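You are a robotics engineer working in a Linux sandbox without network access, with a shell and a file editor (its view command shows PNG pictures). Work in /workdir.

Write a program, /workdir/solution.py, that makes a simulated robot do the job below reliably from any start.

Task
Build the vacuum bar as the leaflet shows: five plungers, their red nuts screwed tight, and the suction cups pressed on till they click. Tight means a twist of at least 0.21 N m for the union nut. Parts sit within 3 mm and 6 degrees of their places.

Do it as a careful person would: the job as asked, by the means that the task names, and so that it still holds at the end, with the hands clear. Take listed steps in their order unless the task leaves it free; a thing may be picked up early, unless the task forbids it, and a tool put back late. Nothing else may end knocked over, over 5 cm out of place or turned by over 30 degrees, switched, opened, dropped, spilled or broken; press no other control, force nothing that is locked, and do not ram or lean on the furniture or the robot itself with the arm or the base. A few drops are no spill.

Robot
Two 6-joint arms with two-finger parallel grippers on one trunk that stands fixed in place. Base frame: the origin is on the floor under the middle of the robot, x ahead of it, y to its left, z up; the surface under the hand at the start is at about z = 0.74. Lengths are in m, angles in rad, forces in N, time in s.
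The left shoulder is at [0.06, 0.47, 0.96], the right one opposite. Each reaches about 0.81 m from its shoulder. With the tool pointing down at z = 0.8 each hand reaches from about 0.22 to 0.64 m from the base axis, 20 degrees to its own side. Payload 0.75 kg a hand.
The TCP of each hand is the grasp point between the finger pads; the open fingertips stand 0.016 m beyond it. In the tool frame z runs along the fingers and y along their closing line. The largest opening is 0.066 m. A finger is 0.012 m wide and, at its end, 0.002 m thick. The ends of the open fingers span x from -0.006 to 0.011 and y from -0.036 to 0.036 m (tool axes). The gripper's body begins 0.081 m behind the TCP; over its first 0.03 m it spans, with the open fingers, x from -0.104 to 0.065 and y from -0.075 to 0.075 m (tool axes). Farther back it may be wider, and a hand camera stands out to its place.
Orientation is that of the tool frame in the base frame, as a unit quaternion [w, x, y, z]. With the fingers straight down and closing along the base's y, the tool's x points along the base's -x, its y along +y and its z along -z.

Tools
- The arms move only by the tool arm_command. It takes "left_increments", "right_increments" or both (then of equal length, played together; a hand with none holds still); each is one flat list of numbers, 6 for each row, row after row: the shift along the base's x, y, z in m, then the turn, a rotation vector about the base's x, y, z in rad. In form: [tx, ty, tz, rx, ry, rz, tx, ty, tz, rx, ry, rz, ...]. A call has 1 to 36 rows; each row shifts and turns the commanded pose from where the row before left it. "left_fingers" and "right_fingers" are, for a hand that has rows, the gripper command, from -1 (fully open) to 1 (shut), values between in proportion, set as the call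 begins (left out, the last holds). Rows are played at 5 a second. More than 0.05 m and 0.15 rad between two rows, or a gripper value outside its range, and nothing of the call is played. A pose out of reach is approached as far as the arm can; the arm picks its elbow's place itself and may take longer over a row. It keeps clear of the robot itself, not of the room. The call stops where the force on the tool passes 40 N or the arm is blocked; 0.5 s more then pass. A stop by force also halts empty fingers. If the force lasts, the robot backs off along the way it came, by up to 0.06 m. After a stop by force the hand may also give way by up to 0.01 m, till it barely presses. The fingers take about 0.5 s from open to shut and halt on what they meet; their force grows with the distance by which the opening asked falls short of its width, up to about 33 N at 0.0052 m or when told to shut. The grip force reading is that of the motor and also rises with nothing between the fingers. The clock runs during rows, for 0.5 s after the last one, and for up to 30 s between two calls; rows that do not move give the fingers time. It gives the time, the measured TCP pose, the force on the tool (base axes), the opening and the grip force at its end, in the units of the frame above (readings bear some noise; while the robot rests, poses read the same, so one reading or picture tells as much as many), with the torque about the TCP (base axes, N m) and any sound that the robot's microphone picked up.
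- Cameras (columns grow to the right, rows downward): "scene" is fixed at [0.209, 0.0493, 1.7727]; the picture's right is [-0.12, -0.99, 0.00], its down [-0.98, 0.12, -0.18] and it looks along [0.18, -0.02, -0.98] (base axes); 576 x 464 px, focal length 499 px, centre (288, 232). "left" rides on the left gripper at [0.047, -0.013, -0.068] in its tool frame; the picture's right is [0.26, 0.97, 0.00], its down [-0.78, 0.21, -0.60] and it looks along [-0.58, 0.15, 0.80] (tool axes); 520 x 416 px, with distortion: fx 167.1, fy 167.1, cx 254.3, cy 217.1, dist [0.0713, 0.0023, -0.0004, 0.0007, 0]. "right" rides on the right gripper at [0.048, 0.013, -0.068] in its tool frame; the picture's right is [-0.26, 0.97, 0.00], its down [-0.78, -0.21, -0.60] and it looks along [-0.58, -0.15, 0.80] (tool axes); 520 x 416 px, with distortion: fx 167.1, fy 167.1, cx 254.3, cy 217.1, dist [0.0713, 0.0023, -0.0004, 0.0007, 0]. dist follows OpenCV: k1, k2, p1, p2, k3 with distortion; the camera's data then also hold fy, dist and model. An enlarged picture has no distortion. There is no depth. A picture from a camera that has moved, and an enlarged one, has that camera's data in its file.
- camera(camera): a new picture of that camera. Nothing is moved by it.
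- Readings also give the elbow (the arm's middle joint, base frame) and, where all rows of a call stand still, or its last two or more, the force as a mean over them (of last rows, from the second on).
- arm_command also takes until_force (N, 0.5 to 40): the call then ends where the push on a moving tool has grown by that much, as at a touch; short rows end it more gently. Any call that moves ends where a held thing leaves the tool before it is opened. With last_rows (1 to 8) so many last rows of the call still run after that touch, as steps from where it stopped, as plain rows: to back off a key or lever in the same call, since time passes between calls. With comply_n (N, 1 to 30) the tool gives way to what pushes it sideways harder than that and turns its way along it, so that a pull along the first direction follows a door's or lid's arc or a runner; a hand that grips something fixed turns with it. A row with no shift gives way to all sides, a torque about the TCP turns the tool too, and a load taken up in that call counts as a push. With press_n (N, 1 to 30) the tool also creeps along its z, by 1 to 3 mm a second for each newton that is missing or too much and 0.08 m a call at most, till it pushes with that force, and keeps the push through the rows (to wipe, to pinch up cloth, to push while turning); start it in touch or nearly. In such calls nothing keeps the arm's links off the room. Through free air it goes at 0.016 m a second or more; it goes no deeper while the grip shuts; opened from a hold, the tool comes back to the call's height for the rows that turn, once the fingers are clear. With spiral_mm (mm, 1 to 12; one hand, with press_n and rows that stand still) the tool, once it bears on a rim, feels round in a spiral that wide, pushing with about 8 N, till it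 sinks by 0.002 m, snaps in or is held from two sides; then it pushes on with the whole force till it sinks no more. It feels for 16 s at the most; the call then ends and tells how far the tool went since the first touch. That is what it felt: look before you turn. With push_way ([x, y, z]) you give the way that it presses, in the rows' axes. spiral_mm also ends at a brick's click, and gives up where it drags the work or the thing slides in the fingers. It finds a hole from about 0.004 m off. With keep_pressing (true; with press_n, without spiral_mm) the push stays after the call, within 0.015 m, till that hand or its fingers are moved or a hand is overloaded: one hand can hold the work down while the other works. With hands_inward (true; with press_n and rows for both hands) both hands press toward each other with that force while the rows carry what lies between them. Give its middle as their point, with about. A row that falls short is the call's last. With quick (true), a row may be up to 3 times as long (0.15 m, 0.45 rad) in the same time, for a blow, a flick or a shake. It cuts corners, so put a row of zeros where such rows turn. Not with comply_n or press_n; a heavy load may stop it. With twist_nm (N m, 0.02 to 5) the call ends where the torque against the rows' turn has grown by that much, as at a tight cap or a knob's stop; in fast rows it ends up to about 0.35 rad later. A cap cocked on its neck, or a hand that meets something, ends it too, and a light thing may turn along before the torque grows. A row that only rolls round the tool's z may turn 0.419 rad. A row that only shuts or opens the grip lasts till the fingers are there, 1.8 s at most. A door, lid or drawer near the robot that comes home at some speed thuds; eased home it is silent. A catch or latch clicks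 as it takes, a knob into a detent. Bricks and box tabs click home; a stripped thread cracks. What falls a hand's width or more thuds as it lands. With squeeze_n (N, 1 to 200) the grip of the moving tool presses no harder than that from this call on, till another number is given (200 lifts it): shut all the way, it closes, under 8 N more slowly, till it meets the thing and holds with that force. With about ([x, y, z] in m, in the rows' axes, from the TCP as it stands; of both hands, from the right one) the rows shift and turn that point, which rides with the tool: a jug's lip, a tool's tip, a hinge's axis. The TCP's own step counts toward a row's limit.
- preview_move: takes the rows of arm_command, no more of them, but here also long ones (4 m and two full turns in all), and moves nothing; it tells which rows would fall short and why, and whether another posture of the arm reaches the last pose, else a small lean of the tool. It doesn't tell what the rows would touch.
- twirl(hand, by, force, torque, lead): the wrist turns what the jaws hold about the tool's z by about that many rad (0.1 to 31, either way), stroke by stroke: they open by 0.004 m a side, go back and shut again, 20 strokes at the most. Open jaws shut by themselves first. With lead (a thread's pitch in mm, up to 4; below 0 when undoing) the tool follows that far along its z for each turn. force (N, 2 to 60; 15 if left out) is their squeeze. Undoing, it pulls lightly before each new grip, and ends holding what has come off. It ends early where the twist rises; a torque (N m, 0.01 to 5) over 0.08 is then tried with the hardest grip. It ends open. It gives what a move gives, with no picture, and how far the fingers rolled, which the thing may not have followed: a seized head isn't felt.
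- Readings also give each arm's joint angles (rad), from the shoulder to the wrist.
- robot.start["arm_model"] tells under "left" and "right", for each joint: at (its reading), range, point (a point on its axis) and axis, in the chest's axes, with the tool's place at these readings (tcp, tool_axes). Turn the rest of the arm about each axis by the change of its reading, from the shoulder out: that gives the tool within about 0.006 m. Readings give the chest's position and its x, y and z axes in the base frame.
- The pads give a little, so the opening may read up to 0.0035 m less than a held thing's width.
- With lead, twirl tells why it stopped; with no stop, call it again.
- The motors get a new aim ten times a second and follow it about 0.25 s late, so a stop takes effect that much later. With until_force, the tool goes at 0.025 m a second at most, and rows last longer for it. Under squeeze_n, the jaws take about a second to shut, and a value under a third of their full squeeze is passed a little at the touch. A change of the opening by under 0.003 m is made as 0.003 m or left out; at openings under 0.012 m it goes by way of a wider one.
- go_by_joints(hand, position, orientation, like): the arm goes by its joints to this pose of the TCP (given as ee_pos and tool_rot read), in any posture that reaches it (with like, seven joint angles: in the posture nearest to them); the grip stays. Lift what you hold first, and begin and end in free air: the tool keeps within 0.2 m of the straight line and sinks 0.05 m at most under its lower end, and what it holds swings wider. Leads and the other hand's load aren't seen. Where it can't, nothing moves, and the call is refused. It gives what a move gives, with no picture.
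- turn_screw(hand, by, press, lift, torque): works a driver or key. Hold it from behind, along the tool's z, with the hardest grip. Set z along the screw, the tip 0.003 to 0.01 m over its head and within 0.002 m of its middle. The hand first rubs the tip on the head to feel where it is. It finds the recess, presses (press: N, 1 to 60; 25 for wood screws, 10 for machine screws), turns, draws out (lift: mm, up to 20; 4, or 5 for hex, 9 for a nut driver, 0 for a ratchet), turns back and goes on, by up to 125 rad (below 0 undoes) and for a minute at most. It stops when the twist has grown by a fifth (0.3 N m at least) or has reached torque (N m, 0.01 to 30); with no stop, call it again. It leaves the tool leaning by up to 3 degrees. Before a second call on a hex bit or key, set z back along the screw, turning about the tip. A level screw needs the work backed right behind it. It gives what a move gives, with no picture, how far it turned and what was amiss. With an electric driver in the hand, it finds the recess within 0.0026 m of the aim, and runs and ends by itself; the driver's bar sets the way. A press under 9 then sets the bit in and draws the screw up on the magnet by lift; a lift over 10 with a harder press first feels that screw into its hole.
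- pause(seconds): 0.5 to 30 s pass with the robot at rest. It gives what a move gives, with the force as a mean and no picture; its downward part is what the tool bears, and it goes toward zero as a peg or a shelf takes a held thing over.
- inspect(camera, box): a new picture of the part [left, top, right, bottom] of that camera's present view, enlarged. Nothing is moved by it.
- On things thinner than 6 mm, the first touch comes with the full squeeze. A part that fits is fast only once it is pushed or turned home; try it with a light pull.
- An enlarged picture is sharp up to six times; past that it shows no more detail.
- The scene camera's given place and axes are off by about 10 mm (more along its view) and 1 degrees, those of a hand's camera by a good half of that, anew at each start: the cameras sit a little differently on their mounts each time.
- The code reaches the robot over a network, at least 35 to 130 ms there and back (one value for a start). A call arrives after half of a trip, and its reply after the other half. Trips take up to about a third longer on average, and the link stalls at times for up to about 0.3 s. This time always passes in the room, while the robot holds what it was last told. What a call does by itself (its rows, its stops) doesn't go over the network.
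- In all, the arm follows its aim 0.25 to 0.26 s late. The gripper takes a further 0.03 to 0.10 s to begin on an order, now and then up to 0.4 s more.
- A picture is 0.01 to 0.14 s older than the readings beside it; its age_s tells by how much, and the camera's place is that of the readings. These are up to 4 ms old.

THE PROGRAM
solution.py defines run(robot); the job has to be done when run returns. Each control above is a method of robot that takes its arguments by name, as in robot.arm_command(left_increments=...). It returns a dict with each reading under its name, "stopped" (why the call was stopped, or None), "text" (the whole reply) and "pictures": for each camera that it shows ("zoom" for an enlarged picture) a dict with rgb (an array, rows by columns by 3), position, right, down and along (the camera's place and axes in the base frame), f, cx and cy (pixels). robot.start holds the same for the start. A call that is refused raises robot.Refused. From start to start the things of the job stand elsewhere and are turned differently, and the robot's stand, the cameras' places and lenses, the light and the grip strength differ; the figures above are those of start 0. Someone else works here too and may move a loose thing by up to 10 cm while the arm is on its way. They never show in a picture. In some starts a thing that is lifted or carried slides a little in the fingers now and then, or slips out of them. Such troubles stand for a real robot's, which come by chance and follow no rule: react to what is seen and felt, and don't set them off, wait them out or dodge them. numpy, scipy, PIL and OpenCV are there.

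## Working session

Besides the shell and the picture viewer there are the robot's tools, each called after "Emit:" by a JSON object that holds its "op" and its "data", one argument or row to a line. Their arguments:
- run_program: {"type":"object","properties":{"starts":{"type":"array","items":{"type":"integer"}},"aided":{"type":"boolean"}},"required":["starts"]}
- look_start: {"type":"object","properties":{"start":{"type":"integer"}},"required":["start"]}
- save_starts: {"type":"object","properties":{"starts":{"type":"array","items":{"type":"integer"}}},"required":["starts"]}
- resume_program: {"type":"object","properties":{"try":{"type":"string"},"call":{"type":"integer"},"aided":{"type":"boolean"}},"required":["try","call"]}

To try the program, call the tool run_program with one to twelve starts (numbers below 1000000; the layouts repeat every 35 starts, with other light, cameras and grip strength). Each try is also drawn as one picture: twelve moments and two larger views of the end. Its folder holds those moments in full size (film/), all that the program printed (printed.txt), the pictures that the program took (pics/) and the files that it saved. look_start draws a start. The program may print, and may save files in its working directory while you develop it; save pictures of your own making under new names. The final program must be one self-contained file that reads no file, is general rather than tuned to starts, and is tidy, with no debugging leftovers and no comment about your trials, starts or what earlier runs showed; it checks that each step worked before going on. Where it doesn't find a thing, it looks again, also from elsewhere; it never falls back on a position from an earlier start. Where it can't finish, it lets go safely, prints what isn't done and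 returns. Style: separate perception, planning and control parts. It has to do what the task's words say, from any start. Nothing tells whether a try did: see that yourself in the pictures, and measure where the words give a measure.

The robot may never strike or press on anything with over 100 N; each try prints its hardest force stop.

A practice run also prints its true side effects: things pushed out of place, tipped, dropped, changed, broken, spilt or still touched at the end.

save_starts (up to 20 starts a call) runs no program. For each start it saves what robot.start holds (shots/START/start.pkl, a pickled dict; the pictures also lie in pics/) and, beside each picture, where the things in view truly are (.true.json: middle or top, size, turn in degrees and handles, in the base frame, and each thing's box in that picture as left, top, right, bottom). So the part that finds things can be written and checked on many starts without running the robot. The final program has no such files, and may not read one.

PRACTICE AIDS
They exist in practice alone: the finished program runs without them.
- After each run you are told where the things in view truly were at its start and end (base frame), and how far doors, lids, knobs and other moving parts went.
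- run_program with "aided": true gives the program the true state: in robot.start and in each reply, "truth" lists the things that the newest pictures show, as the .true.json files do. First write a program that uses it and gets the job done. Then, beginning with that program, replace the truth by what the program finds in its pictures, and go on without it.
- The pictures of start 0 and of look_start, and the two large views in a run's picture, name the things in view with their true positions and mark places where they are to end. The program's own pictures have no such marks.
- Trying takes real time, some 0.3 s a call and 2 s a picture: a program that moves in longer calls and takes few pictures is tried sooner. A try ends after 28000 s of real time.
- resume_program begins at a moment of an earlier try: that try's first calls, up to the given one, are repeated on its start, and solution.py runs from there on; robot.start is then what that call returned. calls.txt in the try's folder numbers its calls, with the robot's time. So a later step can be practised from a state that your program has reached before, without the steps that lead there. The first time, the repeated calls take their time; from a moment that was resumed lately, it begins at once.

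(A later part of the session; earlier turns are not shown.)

```bash
cd /workdir && cat src/h_world.py src/i_eye.py
```

```text
class Part:
    """A loose part. Its slots in the world's state hold x, y, its foot's level, and the table's height."""

    def __init__(self, shape, slots, axis):
        self.shape, self.slots, self.axis = shape, slots, axis

    def body(self, state):
        x, y, level, table = state[self.slots]
        return Body(self.shape, [x, y, table + level], self.axis)


class Fitting:
    """A part on a socket, its foot at some level above the bar."""

    def __init__(self, shape, stack, level):
        self.shape, self.stack, self.level, self.slots = shape, stack, level, stack.slots
        self.axis = UP
        self.turned = 0.0  # how far it has been screwed down
        self.fast = False  # whether it is known to be home for good
        self.straightenings = 0

    @property
    def tilt(self):
        return angle_between(self.axis, UP)

    def body(self, state):
        return Body(self.shape, self.stack.foot(state) + self.level * UP, self.axis)


class Stack:
    """A socket with all that is on it. Its slots hold the bar's x, y and yaw, and the table's height."""

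    def __init__(self, slots, number):
        self.slots, self.number, self.parts = slots, number, []

    @staticmethod
    def shape_of(parts):
        return SOCKET.carrying(tuple((part.shape, round(part.level, 4)) for part in parts)) if parts else SOCKET

    @property
    def shape(self):
        return self.shape_of(self.parts)

    @property
    def wanted(self):
        """The kind of part that goes on next, or None."""
        return (*ORDER, None)[len(self.parts)]

    def foot(self, state):
        x, y, yaw, table = state[self.slots]
        return [x, y, table + BAR_TOP] + (self.number - 2) * SOCKET_PITCH * heading(yaw)

    def body(self, state):
        return Body(self.shape, self.foot(state))

    def bearing(self, shape, level=None):
        """A part as it would sit on this socket: at a level, or else home."""
        return Fitting(shape, self, shape.home if level is None else level)


class World:
    """A Kalman filter over the errors of the arms and cameras and the places of the things.

    Each arm has a bias in its joints (offset, sag under load and scale), a camera that sits a
    little off its mount, and the rounding of its readings, which is drawn anew with each move.
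    """
    OFFSET, BIAS, MOUNT, ROUNDING = slice(0, 6), slice(0, 18), slice(18, 24), slice(24, 30)
    GATE = 20  # squared deviations beyond which a sighting is not of the thing expected

    def __init__(self, arms):
        self.arms = arms
        self.state, self.cover = np.zeros(0), np.zeros((0, 0))
        spread = np.r_[np.array([1.5, 1, 1.2, 3.2, 2.5, 3.5]) * DEG, np.array([0, 1, 3, 15, 15, 0]) * 1e-3,
                       np.array([10, 8, 8, 25, 18, 5]) * 1e-3, [7 * MM] * 3, [0.5 * DEG] * 3, [0.6e-3] * 6]
        self.slots = {name: self.extend(np.zeros(30), spread) for name in arms}
        self.table = self.extend([TABLE_Z], [1 * MM])[0]
        self.bar = self.extend([0.5, 0, np.pi / 2], [1, 1, 1])
        self.bar_known = self.bar_sure = False
        self.loose = []
        self.stacks = [Stack(np.r_[self.bar, self.table], number) for number in range(5)]
        self.floor_views = []  # (arm's name, joint angles, opening, mask of the bare table) of each wide picture

    def extend(self, values, spread):
        slots = len(self.state) + np.arange(len(values))
        self.state, self.cover = np.r_[self.state, values], np.pad(self.cover, (0, len(values)))
        self.reset(slots, values, spread)
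        return slots

    def reset(self, slots, values, spread):
        """Forgets all that was known of some quantities, and starts them afresh."""
        self.state[slots] = values
        self.cover[slots, :] = self.cover[:, slots] = 0
        self.loosen(slots, spread)

    def loosen(self, slots, spread):
        self.cover[slots, slots] += np.square(spread)

    def add_part(self, body, spread):
        slots = self.extend(body.foot - self.table_z * UP, [spread, spread, 0])
        self.loose.append(Part(body.shape, np.r_[slots, self.table], body.axis))
        return self.loose[-1]

    def parts(self, shape):
        return [part for part in self.loose if part.shape is shape]

    def missing(self, shape):
        """How many parts of a kind are neither fitted nor known to lie anywhere."""
        fitted = sum(fitting.shape is shape for stack in self.stacks for fitting in stack.parts)
        return max(len(self.stacks) - fitted - len(self.parts(shape)), 0)

    def unsettle(self, thing, spread):
        """Allows for a thing having been moved."""
        self.loosen(thing.slots[:3], [spread, spread, spread / 0.2 * (thing not in self.loose)])

    @property
    def table_z(self):
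        return self.state[self.table]

    def body(self, thing):
        return thing.body(self.state)

    def things(self):
        """All round things: the loose parts and the stacks."""
        return self.loose + self.stacks * self.bar_known

    def bodies(self, without=()):
        return [self.body(thing) for thing in self.things() if thing not in without]

    def bar_frame(self):
        x, y, yaw = self.state[self.bar]
        return Pose([x, y, self.table_z], about_z(yaw))

    def note_move(self, name, travel):
        self.reset(self.slots[name][self.ROUNDING], 0, np.full(6, 0.6e-3))
        self.loosen(self.slots[name][self.OFFSET], np.array([5, 5, 5, 12, 10, 6]) * 1e-4 * np.sqrt(np.abs(travel)))

    def offsets(self, name):
        return self.state[self.slots[name][self.OFFSET]]

    def bias(self, name, angles):
        """How far the joints truly stand from their motors."""
        return np.sum(self.state[self.slots[name][self.BIAS]].reshape(3, 6) * self.arms[name].influences(angles), 0)

    def tilt_spread(self, name, angles):
        """By how much a hand may lean otherwise than it is thought to."""
        arm, own = self.arms[name], self.slots[name][self.BIAS]
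        slopes = np.vstack(arm.influences(angles)[..., None] * arm.chain(angles)[2][:, :2])
        return float(np.sqrt(np.trace(slopes.T @ self.cover[np.ix_(own, own)] @ slopes)))

    def rounding(self, name):
        return self.state[self.slots[name][self.ROUNDING]]

    def true_angles(self, name, angles):
        return angles + self.bias(name, angles) + self.rounding(name)

    def mount(self, name):
        return self.arms[name].mount.nudged(self.state[self.slots[name][self.MOUNT]])

    def tool(self, name, angles):
        return self.arms[name].pose(self.true_angles(name, angles))

    def camera(self, name, angles):
        return self.tool(name, angles) @ self.mount(name)

    def predict(self, name, angles, things):
        """Where a camera should see the marks of some things, and how that depends on the state.

        A sighting is (x / z, y / z, log z) in the camera's frame.
        """
        arm, own = self.arms[name], self.slots[name]
        tool, points, axes = arm.chain(self.true_angles(name, angles))
        camera, influences = tool @ self.mount(name), arm.influences(angles)
        sightings, slopes = [], []
        for thing in things:
            mark = self.body(thing).mark
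            x, y, z = seen = camera.into(mark)
            z = max(z, 0.01)
            moves = np.zeros((len(self.state), 3))
            by_joint = np.cross(mark - points, axes) @ camera.R
            by_bias = np.vstack(influences[..., None] * by_joint)
            moves[own] = np.r_[by_bias, -np.eye(3), np.cross(seen, np.eye(3)), by_joint]
            for slot in thing.slots:
                nudged = self.state.copy()
                nudged[slot] += 1e-5
                moves[slot] = (thing.body(nudged).mark - mark) @ camera.R / 1e-5
            sightings.append([x / z, y / z, np.log(z)])
            slopes.append(np.array([[1, 0, -x / z], [0, 1, -y / z], [0, 0, 1]]) @ moves.T / z)
        return np.ravel(sightings), np.vstack(slopes)

    def match(self, name, angles, things, fits):
        """The largest set of (thing, fit) pairs that agree with the estimate and with each other."""
        if not things or not fits:
            return []
        sightings, slopes = self.predict(name, angles, things)
        slopes = slopes[np.arange(len(slopes)) % 3 < 2]
        seen = np.array([fit.sighting[:2] for fit in fits])
        noise = 4 * np.mean([fit.spread[0] for fit in fits]) ** 2 * np.eye(2)
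        alike = np.array([[thing.shape.name == fit.body.shape.name for fit in fits] for thing in things])

        def surprises(expected, cover):
            own = np.einsum("iaib->iab", cover.reshape(len(things), 2, -1, 2)) + noise
            gaps = seen - expected[:, None]
            return np.where(alike, np.einsum("ija,iab,ijb->ij", gaps, np.linalg.inv(own), gaps), np.inf)

        def grow(i, j, expected, cover):
            pairs, cost, table = [], 0, surprises(expected, cover)
            while table[i, j] < self.GATE:
                pairs, cost, rows = pairs + [(i, j)], cost + table[i, j] - self.GATE, slice(2 * i, 2 * i + 2)
                gain = cover[:, rows] @ np.linalg.inv(cover[rows, rows] + noise)
                expected = expected + (gain @ (seen[j] - expected[i])).reshape(-1, 2)
                cover = cover - gain @ cover[rows]
                table = surprises(expected, cover)
                for taken_thing, taken_fit in pairs:
                    table[taken_thing] = table[:, taken_fit] = np.inf
                i, j = np.unravel_index(table.argmin(), table.shape)
            return cost, pairs

        start = sightings.reshape(-1, 3)[:, :2], slopes @ self.cover @ slopes.T
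        _, best = min([grow(i, j, *start) for i, j in np.argwhere(surprises(*start) < self.GATE)], default=(0, []))
        return [(things[i], fits[j]) for i, j in best]

    def update(self, name, angles, pairs):
        """Takes in the (thing, fit) pairs of one picture."""
        if not pairs:
            return
        things, fits = zip(*pairs)
        seen = np.concatenate([fit.sighting for fit in fits])
        noise = np.diag(np.concatenate([fit.spread for fit in fits]) ** 2)
        before = self.state
        for _ in range(3):
            expected, slopes = self.predict(name, angles, things)
            gain = np.linalg.solve(slopes @ self.cover @ slopes.T + noise, slopes @ self.cover).T
            self.state = before + gain @ (seen - expected + slopes @ (self.state - before))
        self.shrink(gain, slopes, noise)

    def take_mount(self, name, change, information):
        """Takes in a measurement of a camera's place on its hand."""
        slots = self.slots[name][self.MOUNT]
        slopes, noise = np.eye(len(self.state))[slots], np.linalg.inv(information)
        gain = np.linalg.solve(slopes @ self.cover @ slopes.T + noise, slopes @ self.cover).T
        self.state = self.state + gain @ (change - self.state[slots])
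        self.shrink(gain, slopes, noise)

    def shrink(self, gain, slopes, noise):
        keep = np.eye(len(self.state)) - gain @ slopes
        self.cover = keep @ self.cover @ keep.T + gain @ noise @ gain.T


class Eye:
    """Looks through one hand's camera, and tells the world what it sees."""
    FAINT, GOOD = 0.3, 0.38  # scores of fits: enough to show that a known thing is there, and to measure it
    CLEAR, SURE = 0.45, 0.55  # enough for a new thing, and to look no further
    REACH = 10 * MM  # how far from its expected place a thing is sought in a close look

    def __init__(self, robot, world, hand):
        self.robot, self.world, self.hand = robot, world, hand
        self.lens = hand.arm.wide_view
        self.gains = white_balance(self.lens)
        self.calibrated = False

    def wide(self):
        return View(self.robot.camera(camera=self.hand.name)["pictures"][self.hand.name], self.gains)

    def zoom(self, points, margin):
        """An enlarged picture of some points (camera's frame) and a margin round them."""
        points = np.asarray(points)
        pixels = self.lens.project(np.vstack([points + margin * way for way in (X, Y, -X, -Y)]))
        low, high, size = pixels.min(0), pixels.max(0), self.lens.size
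        half = size / 2 * np.clip(np.max((high - low) / size), 1 / 6, 0.7)
        middle = np.clip((low + high) / 2, half, size - half)
        box = [int(round(value)) for value in np.r_[middle - half, middle + half]]
        return View(self.robot.inspect(camera=self.hand.name, box=box)["pictures"]["zoom"], self.gains)

    def zoom_on(self, bodies, margin):
        ends = [body.point(height) for body in bodies for height in (0, body.shape.height)]
        return self.zoom(ends, max(body.shape.radius for body in bodies) + margin)

    def expected(self, thing):
        """The body of a thing, in the camera's frame."""
        return self.world.body(thing).seen_from(self.hand.camera)

    def in_hand(self):
        """What the fingers hold, in the camera's frame."""
        return [self.hand.held.seen_from(self.world.mount(self.hand.name))] if self.hand.held else []

    def screen(self, bodies=(), bar=True):
        """A test for the points behind the fingers, the bar or some bodies (all in the camera's frame)."""
        tests = [finger_shadow(self.world.mount(self.hand.name), self.hand.gap)] + [body.hides for body in bodies]
        if bar and self.world.bar_known:
            tests.append(bar_shadow(self.hand.camera.inverse() @ self.world.bar_frame()))
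        return lambda points: np.any([test(points) for test in tests], axis=0)

    def screen_for(self, thing, more=()):
        """A test for the points of a thing that anything else hides."""
        camera, sight = self.hand.camera, unit(self.expected(thing).mark)
        others = [body.seen_from(camera) for body in self.world.bodies([thing])]
        near = [body for body in others if length(cross(sight, body.mark)) < 0.06]
        return self.screen(near + self.in_hand() + list(more), bar=isinstance(thing, Part))

    def believable(self, fit, share=0.5, score=GOOD):
        return fit is not None and fit.score > score and fit.share > share

    def clearest(self, fits, share=0.5):
        """The best of some fits, or None if even that isn't clear."""
        fits = [fit for fit in fits if self.believable(fit, share, self.CLEAR)]
        return max(fits, key=lambda fit: fit.score, default=None)

    def match(self, things, fits):
        return self.world.match(self.hand.name, self.hand.angles, things, fits)

    def tell(self, pairs):
        self.world.update(self.hand.name, self.hand.angles, pairs)

    def calibrate(self):
        """Measures the camera's place on the hand by the fingers, at two openings."""
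        shots, nominal = [], self.hand.arm.mount
        for gap in (20 * MM, MAX_GAP):
            self.hand.grip(gap, rest=3)
            tips = nominal.into(np.vstack([finger_corners(self.hand.gap, side, back=20) for side in (-1, 1)]))
            shots += [(self.wide(), self.hand.gap), (self.zoom(tips, 14 * MM), self.hand.gap)]
        score, change, information = max((fit_mount(shots, nominal, np.r_[0, 0, depth, 0, 0, 0])
                                          for depth in (-12 * MM, 0, 12 * MM)), key=lambda fit: fit[0])
        if score > 0.5:
            self.world.take_mount(self.hand.name, change, information / 4)
            self.calibrated = True

    @property
    def doubt(self):
        """By how much the camera may lean otherwise than it is thought to."""
        return self.world.tilt_spread(self.hand.name, self.hand.angles)

    def locate_far(self, view, guesses, reach, hidden, lean_spread=0.0):
        """Locates a body whose distance is only as sure as the camera's lean."""
        doubt = self.doubt
        depth_spread = np.hypot(3 * MM, doubt * length(guesses[0].mark))
        return locate(view, guesses, reach, depth_spread, np.hypot(lean_spread, doubt), hidden)

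    def scan(self):
        """Measures the known things in a wide view, and takes a closer look at any new ones."""
        world, view = self.world, self.wide()
        self.sight_bar(view)
        camera, hidden, colours = self.hand.camera, self.screen(self.in_hand()), view.colours
        leads = find_leads(view, camera, world.table_z)
        guesses = [resting(shape, camera, point, world.table_z, [(UP, 0)])[0]
                   for shape, point in leads if shape is not PLUNGER]
        fits = [self.locate_far(view, [guess.seen_from(camera)], 4 * MM, hidden) for guess in guesses]
        upright = [part for part in world.loose if world.body(part).upright]
        self.tell(self.match(upright, [fit for fit in fits if self.clearest([fit], 0.8)]))
        bare = colours.table | colours.red | colours.blue
        world.floor_views.append((self.hand.name, self.hand.angles, self.hand.gap, bare))
        world.loose = [part for part in world.loose if not self.gone(part, view)]
        for shape, point in leads:
            in_the_way = length((point - self.hand.pose.p)[:2]) < 0.13
            if (world.missing(shape) or in_the_way) and not self.explained(shape, camera.into(point)):
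                self.examine(shape, camera.into(point))

    def fit_stacks(self, place):
        """Looks for the stacks of a bar at some (x, y, yaw, table's level). Returns the fits, and how many failed."""
        world, hidden = self.world, self.screen(self.in_hand(), bar=False)
        state = world.state.copy()
        state[world.stacks[0].slots] = place
        guesses = [stack.body(state).seen_from(self.hand.camera) for stack in world.stacks]
        guesses = [guess for guess in guesses if Outline(self.lens, guess, hidden).share > 0.8]
        if len(guesses) < 2:
            return [], 1
        view = self.zoom_on(guesses, 14 * MM)
        fits = [self.locate_far(view, [guess], 14 * MM, hidden) for guess in guesses]
        fits = [fit for fit in fits if self.believable(fit, 0.7)]
        return fits, len(guesses) - len(fits)

    def sight_bar(self, view):
        """Measures the bar by its stacks: where it should be, or else where its colours show in a wide view."""
        world = self.world
        place = world.state[world.stacks[0].slots]
        fits, failed = self.fit_stacks(place) if world.bar_known else ([], 1)
        if failed:
            steps = min(round(self.doubt / DEG), 4)
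            rough = find_bar(view, self.hand.camera, world.table_z + np.arange(-steps, steps + 1) * 10 * MM)
            if rough is not None and length((rough - place) * [1, 1, 0.14, 1]) > 10 * MM:
                fits, place = max((fits, place), (self.fit_stacks(rough)[0], rough), key=lambda pair: len(pair[0]))
        if len(fits) > 1:
            if not world.bar_known or len(self.match(world.stacks, fits)) < max(2, len(fits) - 1):
                world.reset(world.bar, place[:3], [0.02, 0.02, 0.1])
            world.bar_known = world.bar_sure = True
            self.tell(self.match(world.stacks, fits))

    def gone(self, part, view):
        """Whether the bare table shows where a part should be."""
        body = self.world.body(part)
        points = np.vstack([body.point(height) + 5 * MM * circle(6) for height in (5 * MM, body.shape.spot)])
        near = length(self.expected(part).mark) < 0.4
        return near and share_in(view, self.hand.camera, view.colours.table, points) == 1

    def explained(self, shape, point):
        """Whether a spot of colour (camera's frame) belongs to a known thing."""
        parts = self.world.loose + [part for stack in self.world.stacks for part in stack.parts]
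        bodies = [self.expected(part) for part in parts if part.shape is shape] + self.in_hand()
        return any(length(cross(unit(point), body.point(body.shape.spot))) < 0.018 for body in bodies)

    def examine(self, shape, point):
        """Enlarges a spot of colour (camera's frame), and adopts the part if it is one, however it lies."""
        camera, table_z = self.hand.camera, self.world.table_z
        view, hidden = self.zoom([point], 55 * MM if shape is PLUNGER else 32 * MM), self.screen()
        ends = [(UP, 0)] + [(-UP, shape.height)] * (shape is not PLUNGER)
        sides = [shape.on_side(azimuth) for azimuth in np.arange(0, 360, 10) * DEG]
        fits = []
        for poses, lean in ((ends, 0.0), (sides, 3 * DEG)):
            guesses = [body.seen_from(camera) for body in resting(shape, camera, camera.out(point), table_z, poses)]
            fits.append(self.locate_far(view, guesses, 4 * MM, hidden, lean))
        if self.clearest(fits):
            self.adopt(self.clearest(fits))

    def adopt(self, fit):
        """Enters a part that lies on the table into the world."""
        shape, camera = fit.body.shape, self.hand.camera
        seen = fit.body.placed_by(camera)
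        if seen.lying:
            axis, level = shape.on_side(azimuth_of(seen.axis))
        else:
            axis, level = (UP, 0) if seen.axis[2] > 0 else (-UP, shape.height)
        mark = on_level(camera, fit.body.mark, self.world.table_z + level + shape.mark * axis[2])
        self.tell([(self.world.add_part(seen.moved(mark, axis), 0.05), fit)])

    def shows(self, thing):
        """Whether enough of a thing should be in view for measuring it."""
        return Outline(self.lens, self.expected(thing), self.screen_for(thing)).share > 0.35

    def take(self, thing, fit):
        """Takes in a close fit. It has to be a clear one to show that a thing has moved."""
        if not self.believable(fit, 0.15):
            return self.believable(fit, 0.4, self.FAINT) and bool(self.match([thing], [fit]))
        if not self.match([thing], [fit]):
            if fit.score * fit.share < 0.3:
                return False
            self.world.unsettle(thing, 10 * MM)
        self.tell([(thing, fit)])
        return True

    def sight(self, thing, view=None):
        """Measures a known thing closely. False if it isn't seen where it should be."""
        body, guess = self.world.body(thing), self.expected(thing)
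        turns = np.arange(-2, 3) * 10 * DEG if body.lying else [0]
        guesses = [guess.moved(guess.mark, (about_z(turn) @ body.axis) @ self.hand.camera.R) for turn in turns]
        fit = locate(view or self.zoom_on([guess], self.REACH), guesses, self.REACH, 4 * MM, body.lying * 4 * DEG,
                     self.screen_for(thing))
        if body.lying and self.believable(fit, 0.15):
            thing.axis, _ = thing.shape.on_side(azimuth_of(self.hand.camera.R @ fit.body.axis))
        return self.take(thing, fit)

    def sight_held(self, view=None, blockers=()):
        """Measures how the held part sits in the fingers. False if it isn't seen there."""
        mount, held = self.world.mount(self.hand.name), self.hand.held
        view = view or self.zoom_on(self.in_hand(), 8 * MM)
        hidden = self.screen([self.expected(thing) for thing in blockers], bar=False)
        forms = [held.squashed(share * Y) for share in (np.arange(4) * 0.055 if held.shape is CUP else [0])]
        fits = []
        for turns, reach, step in (([-6, 0, 6], 3 * MM, 1), (range(-88, 89, 8), 9 * MM, 2)):
            swings = [Pose(np.zeros(3), np.eye(3)).turned(turn * DEG * Y, PINCH) for turn in turns]
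            guesses = [form.placed_by(mount.inverse() @ swing) for swing in swings for form in forms[::step]]
            fits.append(locate(view, guesses, reach, reach / 2, 3 * DEG, hidden))
            fit = self.clearest(fits, 0.25)
            if fit and fit.score > self.SURE:
                break
        if not fit and self.believable(fits[0], 0.5, self.FAINT):
            fit = fits[0]
        if fit:
            self.hand.held = fit.body.placed_by(mount)
        return fit is not None

    def sight_both(self, stack):
        """Measures the held part and a stack in one picture. False unless the stack is seen."""
        view = self.zoom_on(self.in_hand() + [self.expected(stack)], 4 * MM)
        self.sight_held(view, [stack])
        return self.sight(stack, view)

    def sight_top(self, stack, highest):
        """Measures the level of the nut or cup that tops a stack. False if it isn't seen there."""
        top, camera = stack.parts[-1], self.hand.camera
        shape, up = top.shape, camera.R[2]
        if shape is CUP:
            poses = [(shape.home + MM, axis) for axis in (UP, *(UP + 0.11 * circle(6)))]
        else:
            poses = [(level, UP) for level in np.arange(shape.home, highest + 6 * MM, 6 * MM)]
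        guesses = [Body(shape, self.world.body(stack).point(level), axis).seen_from(camera) for level, axis in poses]
        view = self.zoom_on([self.expected(stack), guesses[-1]], self.REACH)
        fit = locate(view, guesses, self.REACH, 4 * MM, 4 * DEG * (shape is CUP), self.screen_for(stack))
        if not self.believable(fit, 0.25):
            return False
        foot = fit.body.foot
        top.level = camera.out(foot)[2] - self.world.body(stack).foot[2]
        top.axis = camera.R @ fit.body.axis
        below = locate(view, [Body(stack.shape_of(stack.parts[:-1]), foot - top.level * up, up)], 4 * MM, 2 * MM,
                       hidden=self.screen_for(stack, [fit.body]))
        if self.believable(below, 0.25):
            outward = foot - (foot @ up) * up
            top.level = (foot * (below.body.foot @ outward) / (foot @ outward) - below.body.foot) @ up
        top.level = max(top.level, shape.home - MM)
        return self.take(top, fit)
```

```bash
cd /workdir && cat src/k_plan.py src/m_control.py
```

```text
# ======================================================================
# Planning: grasps and obstacles
# ======================================================================

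HEADROOM = 0.15  # above the table: what the hand and its load keep to on their way
FINGER_ROOM = 16 * MM  # by which the fingers open wider than a part
PINCH = np.array([2.5, 0, 11.5]) * MM  # where the fingers take a part, in the tool's frame


def pointing(azimuth, tilt):
    """The tool's axes with the fingers leaning toward an azimuth and the camera on the low side."""
    return about_z(azimuth) @ about_y(np.pi - tilt)


def grasp_of(shape, lean, pinch=PINCH):
    """A body in the tool's frame whose axis leans by some angle from the fingers'."""
    axis = -np.array([np.sin(lean), 0, np.cos(lean)])
    return Body(shape, pinch - shape.grip_height * axis, axis)


def lean_of(held):
    return float(np.arctan2(-held.axis[0], -held.axis[2]))


def hold_pose(held, target, closing):
    """The tool's pose that has a held body at the target, the fingers closing toward an azimuth."""
    R = axes_of(target.axis, heading(closing)) @ axes_of(held.axis, Y).T
    return Pose(target.foot - R @ held.foot, R)


def above_table(pose, table_z):
    """The pose, raised if the fingertips would touch the table."""
    tips = pose.out(np.vstack([finger_corners(0, side, back=0) for side in (-1, 1)]))
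    return pose.shifted(max(table_z + 0.8 * MM - tips[:, 2].min(), 0) * UP)


def block(xs, ys, zs, spacing):
    """Points that fill a box, given in millimetres."""
    lines = [np.linspace(low, high, int(np.ceil((high - low) / spacing)) + 1) for low, high in (xs, ys, zs)]
    return np.array(list(itertools.product(*lines))) * MM


def hand_points(camera_y):
    return np.vstack([block((-24, 24), (-77, 77), (-105, -81), 12),  # the fingers' rail
                      block((30, 63), (camera_y - 10, camera_y + 10), (-92, -81), 11),  # the camera's bracket
                      block((42, 60), (camera_y - 10, camera_y + 10), (-68, -68), 10),  # the camera
                      block((-104, -55), (-25, 25), (-140, -92), 13),  # the box opposite
                      block((-30, 30), (-30, 30), (-225, -105), 30)])


HAND_BODY = {"left": hand_points(-13), "right": hand_points(13)}


def finger_points(gap):
    points = np.vstack([block((max(-2 - 0.345 * back, -28), min(8 + 0.204 * back, 28)),
                              (0.09 * back, min(1.6 + 0.432 * back, 30)), (16 - back, 16 - back), 10)
                        for back in (0, 6, 12, 19, 27, 35, 44, 53, 62, 72, 84)]) + gap / 2 * Y
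    return np.vstack([points, points * [1, -1, 1]])


class Obstacles:
    """How high things stand on the table, cell by cell."""
    CELL, CORNER, SIZE = 2 * MM, np.array([0.0, -0.66]), (450, 720)
    MARGINS = np.array([2, 4, 6, 8, 12, 16]) * MM
    BARE, UNSEEN = -1, -0.5  # in place of a height
    FLAT_THINGS = 20 * MM  # the height taken for whatever else covers the table

    def __init__(self, table_z, ground, bodies):
        self.table_z = table_z
        self.heights = ground.copy()
        ring = circle(12)
        for body in bodies:
            for radius, height in body.shape.rims:
                middle = body.point(height)
                self.raise_to(middle + radius * ring, middle[2] + radius * length(body.axis[:2]) - table_z)
        self.ceilings = [np.maximum(cv2.dilate(self.heights, disc(margin / self.CELL)) + 0.4 * margin,
                                    cv2.dilate(self.heights, disc(0.5 * margin / self.CELL)) + margin)
                         for margin in self.MARGINS]

    @classmethod
    def cells(cls, points):
        """The rows and columns of some points."""
        cells = np.clip(np.round((points[..., :2] - cls.CORNER) / cls.CELL), 0, np.subtract(cls.SIZE, 1)).astype(int)
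        return cells[..., 0], cells[..., 1]

    @classmethod
    def grid(cls, z, stride=1):
        places = np.moveaxis(np.mgrid[:cls.SIZE[0]:stride, :cls.SIZE[1]:stride], 0, -1) * cls.CELL + cls.CORNER
        return np.dstack([places, np.full(places.shape[:2], z)])

    @classmethod
    def ground(cls, world):
        """The heights of the bar and of all else that isn't a part."""
        coarse = cls.grid(world.table_z, 2)
        bare, seen = np.zeros((2, *coarse.shape[:2]), bool)
        for name, angles, gap, mask in world.floor_views:
            camera, lens = world.camera(name, angles), world.arms[name].wide_view
            near = ~bare & (np.linalg.norm(coarse - camera.p, axis=-1) < 0.45)
            bare[near] = share_in(lens, camera, mask, coarse[near][:, None]) > 0
            near &= ~seen
            points = camera.into(coarse[near])
            seen[near] = (lens.contains(lens.project(points)) & ~finger_shadow(world.mount(name), gap)(points)
                          & ~bar_shadow(camera.inverse() @ world.bar_frame())(points))
        covered, seen = (np.uint8(mask).repeat(2, 0).repeat(2, 1) for mask in (seen & ~bare, seen | bare))
        covered &= cv2.dilate(cv2.erode(covered, disc(14 * MM / cls.CELL)), disc(20 * MM / cls.CELL))
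        along, beyond, _ = np.moveaxis(world.bar_frame().into(cls.grid(0)) * [1, -1, 1], -1, 0)
        inward = cv2.distanceTransform(covered, cv2.DIST_L2, 3) * cls.CELL
        leaflet = (beyond > 0.15) * (np.abs(along) < 0.35) * np.clip(2.5 * (inward - 20 * MM), 0, 0.25)
        heights = np.where(covered, cls.FLAT_THINGS + leaflet * world.bar_known, np.where(seen, cls.BARE, cls.UNSEEN))
        heights[(np.abs(np.abs(along) - 151 * MM) < 16 * MM) & (np.abs(beyond) < 46 * MM)] = cls.FLAT_THINGS
        heights[(np.abs(along) < 185 * MM) & (np.abs(beyond) < 21 * MM)] = BAR_TOP
        return heights.astype(np.float32)

    def raise_to(self, outline, height):
        rows, columns = self.cells(outline)
        patch = self.heights[rows.min():rows.max() + 1, columns.min():columns.max() + 1]
        corners = np.int32(np.c_[columns - columns.min(), rows - rows.min()])
        inside = cv2.fillConvexPoly(np.zeros(patch.shape, np.uint8), corners, 1) > 0
        patch[inside] = np.maximum(patch[inside], height)

    def clearance(self, name, poses, gap):
        """The margin by which a hand, in each of an array of poses, clears everything."""
        points = np.vstack([HAND_BODY[name], finger_points(gap)]) @ np.swapaxes(poses.R, -1, -2) + poses.p[:, None]
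        cells, levels = self.cells(points), points[..., 2] - self.table_z
        passed = np.sum([np.all(levels > ceiling[cells], 1) for ceiling in self.ceilings], 0)
        over_table = np.maximum(levels[:, :len(HAND_BODY[name])].min(1) - 5 * MM, 0)
        return np.minimum(np.r_[0, self.MARGINS][passed], over_table)

    def room(self):
        """Each cell's distance from the nearest thing or edge of the table."""
        return cv2.distanceTransform(np.uint8(self.heights == self.BARE), cv2.DIST_L2, 3) * self.CELL


# ======================================================================
# Planning: which hand takes which part where
# ======================================================================

class Planner:
    """Weighs the ways of holding and carrying things."""
    LEANS = np.arange(-180, 180, 5) * DEG
    CLOSINGS = np.arange(-180, 180, 5) * DEG
    REGRASP = 6.0  # the cost of setting a part down on the way
    STRAINED = 40.0  # the cost of a hold that is only just possible
    HOPELESS = 1e3

    def __init__(self, world):
        self.world = world
        self.mapped, self.heights = None, None
        self.unrest = 0.0  # chance in the costs, so that a way that failed isn't chosen for ever
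        self.chance = np.random.default_rng(0)
        self.bar_origin = None  # where the bar was before any nut was turned

    @property
    def ground(self):
        known = len(self.world.floor_views), tuple(np.round(self.world.state[self.world.bar] / [1, 1, 5] / MM))
        if known != self.mapped:
            self.mapped, self.heights = known, Obstacles.ground(self.world)
        return self.heights

    def obstacles(self, without=(), more=()):
        return Obstacles(self.world.table_z, self.ground, self.world.bodies(without) + list(more))

    def route(self, name, start, goal, held):
        """Joint angles that lead from above one pose to above another, over everything between."""
        arm = self.world.arms[name]
        ceiling = self.world.table_z + np.maximum(cv2.dilate(self.ground, disc(8)), HEADROOM)
        load = [held.foot, held.point(held.shape.height)] if held else []
        points = np.vstack([HAND_BODY[name], finger_points(MAX_GAP / 2)] + load)

        def over(pose):
            outer = pose.out(points)
            return arm.within_reach(pose.shifted(max(np.max(ceiling[Obstacles.cells(outer)] - outer[:, 2]), 0) * UP))

        first, last = arm.angles(over(start)), arm.angles(over(goal))
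        path = np.linspace(first, last, int(np.max(np.abs(last - first) / [1, 1, 1, 2, 2, 2]) / 0.068) + 2)
        for angles in itertools.chain(path[1:-1], path[1:-1]):
            angles[:3] = arm.angles(over(arm.pose(angles)))[:3]
        return path

    def closings(self, body):
        return azimuth_of(body.axis) + np.array([-0.5, 0.5]) * np.pi if body.lying else self.CLOSINGS

    def costs(self, name, body, obstacles, rise, leans=LEANS, pinch=PINCH):
        """The cost of holding a body, by lean and closing direction. The hand has to be able to rise from there."""
        arm, shape = self.world.arms[name], body.shape
        outer = np.array([axes_of(body.axis, heading(closing)) for closing in self.closings(body)])
        inner = np.array([axes_of(grasp_of(shape, lean).axis, Y).T for lean in leans])
        R = outer @ inner[:, None]
        poses = Pose(body.point(shape.grip_height) - R @ pinch, R)
        angles = arm.angles(poses)
        readings = angles - self.world.offsets(name)
        span = np.maximum(*(np.linalg.norm(arm.stretch(poses.shifted(step * UP)), axis=-1) for step in (0, rise)))
        tilt = np.arccos(np.clip(-R[..., 2, 2], -1, 1))
        spare = np.minimum(readings - arm.limits[:, 0], arm.limits[:, 1] - readings + [0, 0.08, 0, 0, 0, 0]).min(-1)
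        roll, bend = np.abs(readings[..., 3]), readings[..., 4]
        excess = np.max([(tilt - 52 * DEG) / (14 * DEG), (span - arm.reach) / (5 * MM), (0.2 - span) / 0.02,
                         (0.35 - bend) / 0.12, (roll - 1.9) / 0.4, (0.12 - spare) / 0.03], 0)  # 1 at the very limit
        usable, clearance = excess < 1, np.zeros(tilt.shape)
        gap = shape.grip_width + FINGER_ROOM
        clearance[usable] = obstacles.clearance(name, Pose(poses.p[usable], R[usable]), gap)
        pressing = shape is CUP and body.foot[2] > self.world.table_z + BAR_TOP
        cost = (((tilt / (28 * DEG)) ** 2 * np.where(R[..., 2, 0] > 0, 2, 1) + 0.5 * roll ** 2) * (1 + pressing)
                + 0.025 * readings[..., 5] ** 4 + 5 * np.maximum(0.7 - bend, 0) ** 2
                + np.maximum(1 + (span - arm.reach) / 0.025, 0) ** 2
                + 8 * (1 - clearance / Obstacles.MARGINS[-1]) ** 2
                + self.STRAINED * ((excess > 0) * (1 + excess) + (clearance < 3 * MM))
                + self.unrest * self.chance.random(len(leans))[:, None])
        return np.where(clearance > 0, cost, np.inf)

    def task(self, target):
        """For a loose part, a part to be fitted or a resting body: the body, its obstacles and the rise."""
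        if isinstance(target, Body):
            return target, self.obstacles(), 0.04
        if isinstance(target, Part):
            return self.world.body(target), self.obstacles([target]), 0.04
        return self.world.body(target), self.obstacles([target.stack]), target.stack.shape.height - target.level + 0.015

    def table(self, body, obstacles, rise):
        """The least cost of holding a body, by hand and lean."""
        return np.array([self.costs(name, body, obstacles, rise).min(1) for name in HANDS])

    def closing(self, name, target, lean):
        """The best closing direction for a hand that holds the target at a lean."""
        body, obstacles, rise = self.task(target)
        costs = self.costs(name, body, obstacles, rise, [lean])[0]
        if np.isinf(costs.min()):
            raise Mishap(f"the {name} hand has no room for the {body.shape.name}")
        return self.closings(body)[costs.argmin()]

    def rests(self, shape, obstacles, lying):
        """Some bodies at free places where a part could be set down."""
        room, places = obstacles.room(), Obstacles.grid(self.world.table_z)
        far = np.array([np.linalg.norm((places - arm.shoulder)[..., :2], axis=-1) for arm in self.world.arms.values()])
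        spots = []
        for distances in (far.max(0), far[0], far[1]):
            merit = np.where(room > 32 * MM, 2 * np.minimum(room, 0.06) - np.abs(distances - 0.42), -np.inf)
            for _ in range(4):
                if np.isfinite(merit.max()):
                    spots.append(places[np.unravel_index(merit.argmax(), merit.shape)])
                    merit[np.linalg.norm(places - spots[-1], axis=-1) < 0.06] = -np.inf
        poses = [(UP, 0)] + [shape.on_side(azimuth) for azimuth in np.arange(0, 360, 30) * DEG if lying]
        return [Body(shape, spot + level * UP - shape.height / 2 * axis * [1, 1, 0], axis)
                for spot in spots for axis, level in poses]

    def nearest_rest(self, name, held):
        """The easiest place for a hand to get rid of what it holds."""
        obstacles = self.obstacles()
        rests = self.rests(held.shape, obstacles, lying=abs(lean_of(held)) > 45 * DEG)
        return min(rests, key=lambda body: self.costs(name, body, obstacles, 0.04, [lean_of(held)]).min())

    def next_move(self, shape, stacks):
        """What to carry next: (hand's name, lean, part, the fitting it becomes or the body it rests as), or None."""
        parts, obstacles = self.world.parts(shape), self.obstacles()
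        fittings = [stack.bearing(shape) for stack in stacks]
        rests = self.rests(shape, obstacles, not all(self.world.body(part).upright for part in parts))
        targets = fittings + rests
        sources = np.array([self.table(*self.task(part)) for part in parts])
        tables = np.array([self.table(*self.task(fitting)) for fitting in fittings]
                          + [self.table(body, obstacles, 0.04) for body in rests])
        steps = np.array([(table + tables).min((1, 2)) for table in tables[len(fittings):]]).reshape(-1, len(targets))
        onward = np.full((len(targets), len(fittings)), np.inf)  # from each target on to each socket
        np.fill_diagonal(onward, 0)
        for _ in range(3):
            onward[len(fittings):] = self.REGRASP + (steps[..., None] + onward).min(1)
        ways = (sources[:, None] + tables).min((2, 3))[..., None] + onward  # by part, first target and socket
        totals = np.minimum(ways.min(1), self.HOPELESS)
        pairs = [pair for pair in zip(*linear_sum_assignment(totals)) if totals[pair] < self.HOPELESS]
        if not pairs:
            return None
        part, socket = max(pairs, key=lambda pair: tables[pair[1]].min() - 0.3 * sources[pair[0]].min())
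        target = ways[part, :, socket].argmin()
        hand, lean = np.unravel_index((sources[part] + tables[target]).argmin(), tables[target].shape)
        return HANDS[hand], self.LEANS[lean], parts[part], targets[target]

    def regrasp(self, fitting):
        """How to take hold of a part that isn't home on its socket: (hand's name, lean)."""
        costs = self.table(*self.task(fitting)) + self.table(*self.task(fitting.stack.bearing(fitting.shape)))
        hand, lean = np.unravel_index(costs.argmin(), costs.shape)
        return HANDS[hand], self.LEANS[lean]

    def early_move(self):
        """Like next_move, for a part that the things on the bar would later put out of reach. None if there is none."""
        world = self.world
        finished = [world.body(stack.bearing(shape)) for stack in world.stacks for shape in ORDER]
        for part in world.parts(NUT) + world.parts(CUP):
            body = world.body(part)
            later = self.table(body, self.obstacles([part], finished), 0.04).min()
            if later < self.REGRASP:
                continue
            now, obstacles = self.table(*self.task(part)), self.obstacles(more=finished)
            rests = self.rests(part.shape, obstacles, not body.upright)
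            ways = np.array([now + self.table(rest, obstacles, 0.04) for rest in rests])
            if rests and ways.min() < later - 1:
                rest, hand, lean = np.unravel_index(ways.argmin(), ways.shape)
                return HANDS[hand], self.LEANS[lean], part, rests[rest]
        return None

    def strokes(self, nut):
        """How to screw a nut down: (hand's name, grasp, the first and last closing direction of a stroke)."""
        body, obstacles = self.world.body(nut.stack.bearing(NUT)), self.obstacles([nut.stack])
        best = 0, None
        for name, lean in itertools.product(HANDS, np.arange(0, 61, 5) * DEG):
            pinch = PINCH if lean else PINCH * [0.3, 1, 1]
            costs = self.costs(name, body, obstacles, 0.02, [lean], pinch)[0]
            for usable, worth in ((costs < self.STRAINED, 1), (np.isfinite(costs), 0.2)):
                for last in np.flatnonzero(usable & ~np.roll(usable, 1)):
                    arc = (np.roll(usable, -last).argmin() - 1) * (self.CLOSINGS[1] - self.CLOSINGS[0])
                    merit = worth * (arc - 30 * DEG) * (1 - lean / (100 * DEG))
                    if merit > best[0]:
                        best = merit, (name, grasp_of(NUT, lean, pinch), self.CLOSINGS[last] + np.array([arc, 0]))
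        if best[1] is None:
            raise Mishap("no hand can turn the nut")
        return best[1]

    def push_on(self, nut):
        """The force to keep on a nut in a stroke: down till its thread has caught, then against the bar's creeping."""
        place = self.world.bar_frame().p * [1, 1, 0]
        if self.bar_origin is None:
            self.bar_origin = place
        if nut.level > NUT.home + 2.8 * MM:
            return -2 * UP
        return 5 * (self.bar_origin - place) / max(length(self.bar_origin - place), 10 * MM)


# ======================================================================
# Control: one arm
# ======================================================================

class Hand:
    """Moves one arm. The poses that it takes and tells are true ones, as the world has them.

    The soft joints trail the pose that they are told, the aim: they sag under the arm's weight,
    and friction holds each one back till the aim leads it by a certain angle. The hand allows for both.
    """
    SAG = np.array([0, -2.7, -1.6, -5.2, -3.9, 0]) * 1e-3  # radians for each N m of load
    FRICTION = np.array([1.9, 16, 4.8, 1.5, 2.8, 1.4]) * 1e-3  # the lead at which a joint follows
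    ROWS_PER_CALL = 36

    def __init__(self, robot, world, name):
        self.robot, self.world, self.name = robot, world, name
        self.arm = world.arms[name]
        self.reply = robot.start
        self.held = None  # the body in the fingers, in the tool's frame
        self.guess_aim()

    # ---- readings

    def reading(self, key):
        return np.array(self.reply[f"{self.name}_{key}"])

    @property
    def angles(self):
        return self.reading("joint angles")[Arm.JOINTS] * self.arm.mirror

    @property
    def motors(self):
        """The joint readings, less their rounding as far as the camera has shown it."""
        return self.angles + self.world.rounding(self.name)

    @property
    def gap(self):
        return float(self.reading("finger_gap"))

    @property
    def pose(self):
        return self.world.tool(self.name, self.angles)

    @property
    def camera(self):
        return self.world.camera(self.name, self.angles)

    @property
    def twist(self):
        """The torque with which the fingers turn something clockwise about the upright."""
        fingers = self.pose.R[:, 2]
        return float(self.reading("wrist_torque") @ fingers / fingers[2])

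    def heard(self, *sounds):
        return any(sound in str(self.reply.get("heard", "")) for sound in sounds)

    def miss(self, pose, point=PINCH):
        """How far to the side a point of the tool is from where a pose would have it."""
        return length((pose.out(point) - self.pose.out(point))[:2])

    # ---- the aim

    def aim_for(self, motors):
        """The aim that brings the motors to some angles."""
        return self.arm.within_reach(self.arm.pose(motors + self.SAG * self.arm.load(motors) + self.lead), 4 * MM)

    def guess_aim(self):
        """At the start and after a stop, the robot aims so as to stay where it is."""
        self.lead = self.FRICTION * [0, 0.5, 0, 0, 0, 0]
        self.aim = self.aim_for(self.angles)
        self.doubt = 4.0  # the variance of the aim, as a multiple of that of a move's outcome
        self.moved_freely = False

    def learn(self):
        """After a move through free air, corrects the idea of the aim by where the motors have got to."""
        if self.moved_freely:
            gain = self.doubt / (self.doubt + 1)
            self.aim, self.doubt = self.aim.toward(self.aim_for(self.motors), gain), gain
        self.moved_freely = False

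    def command(self, rows, gap=None, **options):
        options[f"{self.name}_increments"] = [float(value) for value in np.ravel(rows)]
        if gap is not None:
            options[f"{self.name}_fingers"] = float(np.clip(1 - 2 * gap / MAX_GAP, -1, 1))
        before, self.reply = self.angles, self.robot.arm_command(**options)
        self.world.note_move(self.name, self.angles - before)

    def send(self, rows, **options):
        """Plays rows. False if they ended early: at the twist that was asked for, or for want of reach."""
        rows = np.round(rows, 4)
        for first in range(0, len(rows), self.ROWS_PER_CALL):
            self.command(rows[first:first + self.ROWS_PER_CALL], **options)
            stopped = self.reply["stopped"]
            if stopped or "out of reach" in self.reply["text"]:
                self.guess_aim()
                if stopped and "torque grew" not in stopped:
                    raise Mishap(f"the {self.name} arm stopped: {stopped}")
                return False
        for row in rows:
            self.aim = Pose(self.aim.p + row[:3], rot(row[3:]) @ self.aim.R)
        return True

    # ---- moves

    def grip(self, gap, rest=3, **options):
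        self.learn()
        self.send(np.zeros((rest, 6)), gap=gap, **options)

    def roll(self, angle, **options):
        """Turns the tool about its own axis, by the last joint alone."""
        self.learn()
        count = int(abs(angle) / 0.41) + 1
        return self.send([np.r_[0, 0, 0, self.aim.R[:, 2] * angle / count]] * count, **options)

    def play(self, path, rest=0, push=None, **options):
        """Follows a path of true joint angles. With a push (newtons, downward or a vector) it is to touch something."""
        self.learn()
        steps = [self.motors] + [angles - self.world.bias(self.name, angles) for angles in path]
        strain = self.arm.strain(steps[-1], push if np.ndim(push) else -(push or 0) * UP)
        aim, rows = self.aim, []
        for before, after in zip(steps, steps[1:]):
            self.lead = np.clip(self.lead + 8 * (after - before) + strain, -self.FRICTION, self.FRICTION)
            last, aim = aim, self.aim_for(after + strain)
            step = last.step_to(aim)
            count = int(max(length(step[:3]) / 0.049, length(step[3:]) / 0.149)) + 1
            rows += [step / count] * count
        self.doubt += 0.1 + min(length(steps[-1] - steps[0]), 0.6)
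        done = self.send(rows + [np.zeros(6)] * rest, **options)
        self.moved_freely = done and push is None
        return done

    def relax(self, push=0):
        """Takes the load off the joints, where they are, but for a push."""
        self.learn()
        self.lead = np.zeros(6)
        self.play([self.world.true_angles(self.name, self.angles)], push=push)

    def line(self, start, goal, pace=0.03):
        """Joint angles along a straight way, at most `pace` apart, and closer toward the end."""
        step = start.step_to(goal)
        count = int(1.5 * max(length(step[:3]) / pace, length(step[3:]) / 0.11)) + 1
        shares = np.sin(np.linspace(0, np.pi / 2, count + 1)[1:])
        return [self.arm.angles(self.arm.within_reach(start.toward(goal, share))) for share in shares]

    def move(self, pose, pace=0.03, **options):
        """Goes straight up or down to a pose, making up for any small miss to the side at the outset."""
        start = pose.shifted((self.pose.p[2] - pose.p[2]) * UP)
        return self.play(self.line(start, pose, pace), **options)

    def swivel(self, centre, angle, **options):
        """Turns the tool clockwise about the upright through a point."""
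        start = self.pose
        turns = np.linspace(0, -angle, int(abs(angle) / 0.125) + 2)[1:]
        return self.play([self.arm.angles(start.turned(turn * UP, centre)) for turn in turns], **options)

    def settle(self, pose, tolerance):
        """Goes to a pose that is near, in up to three goes."""
        for _ in range(3):
            if self.miss(pose) < tolerance and abs(self.pose.p[2] - pose.p[2]) < 1.5 * tolerance:
                break
            self.move(pose, 0.01)
```

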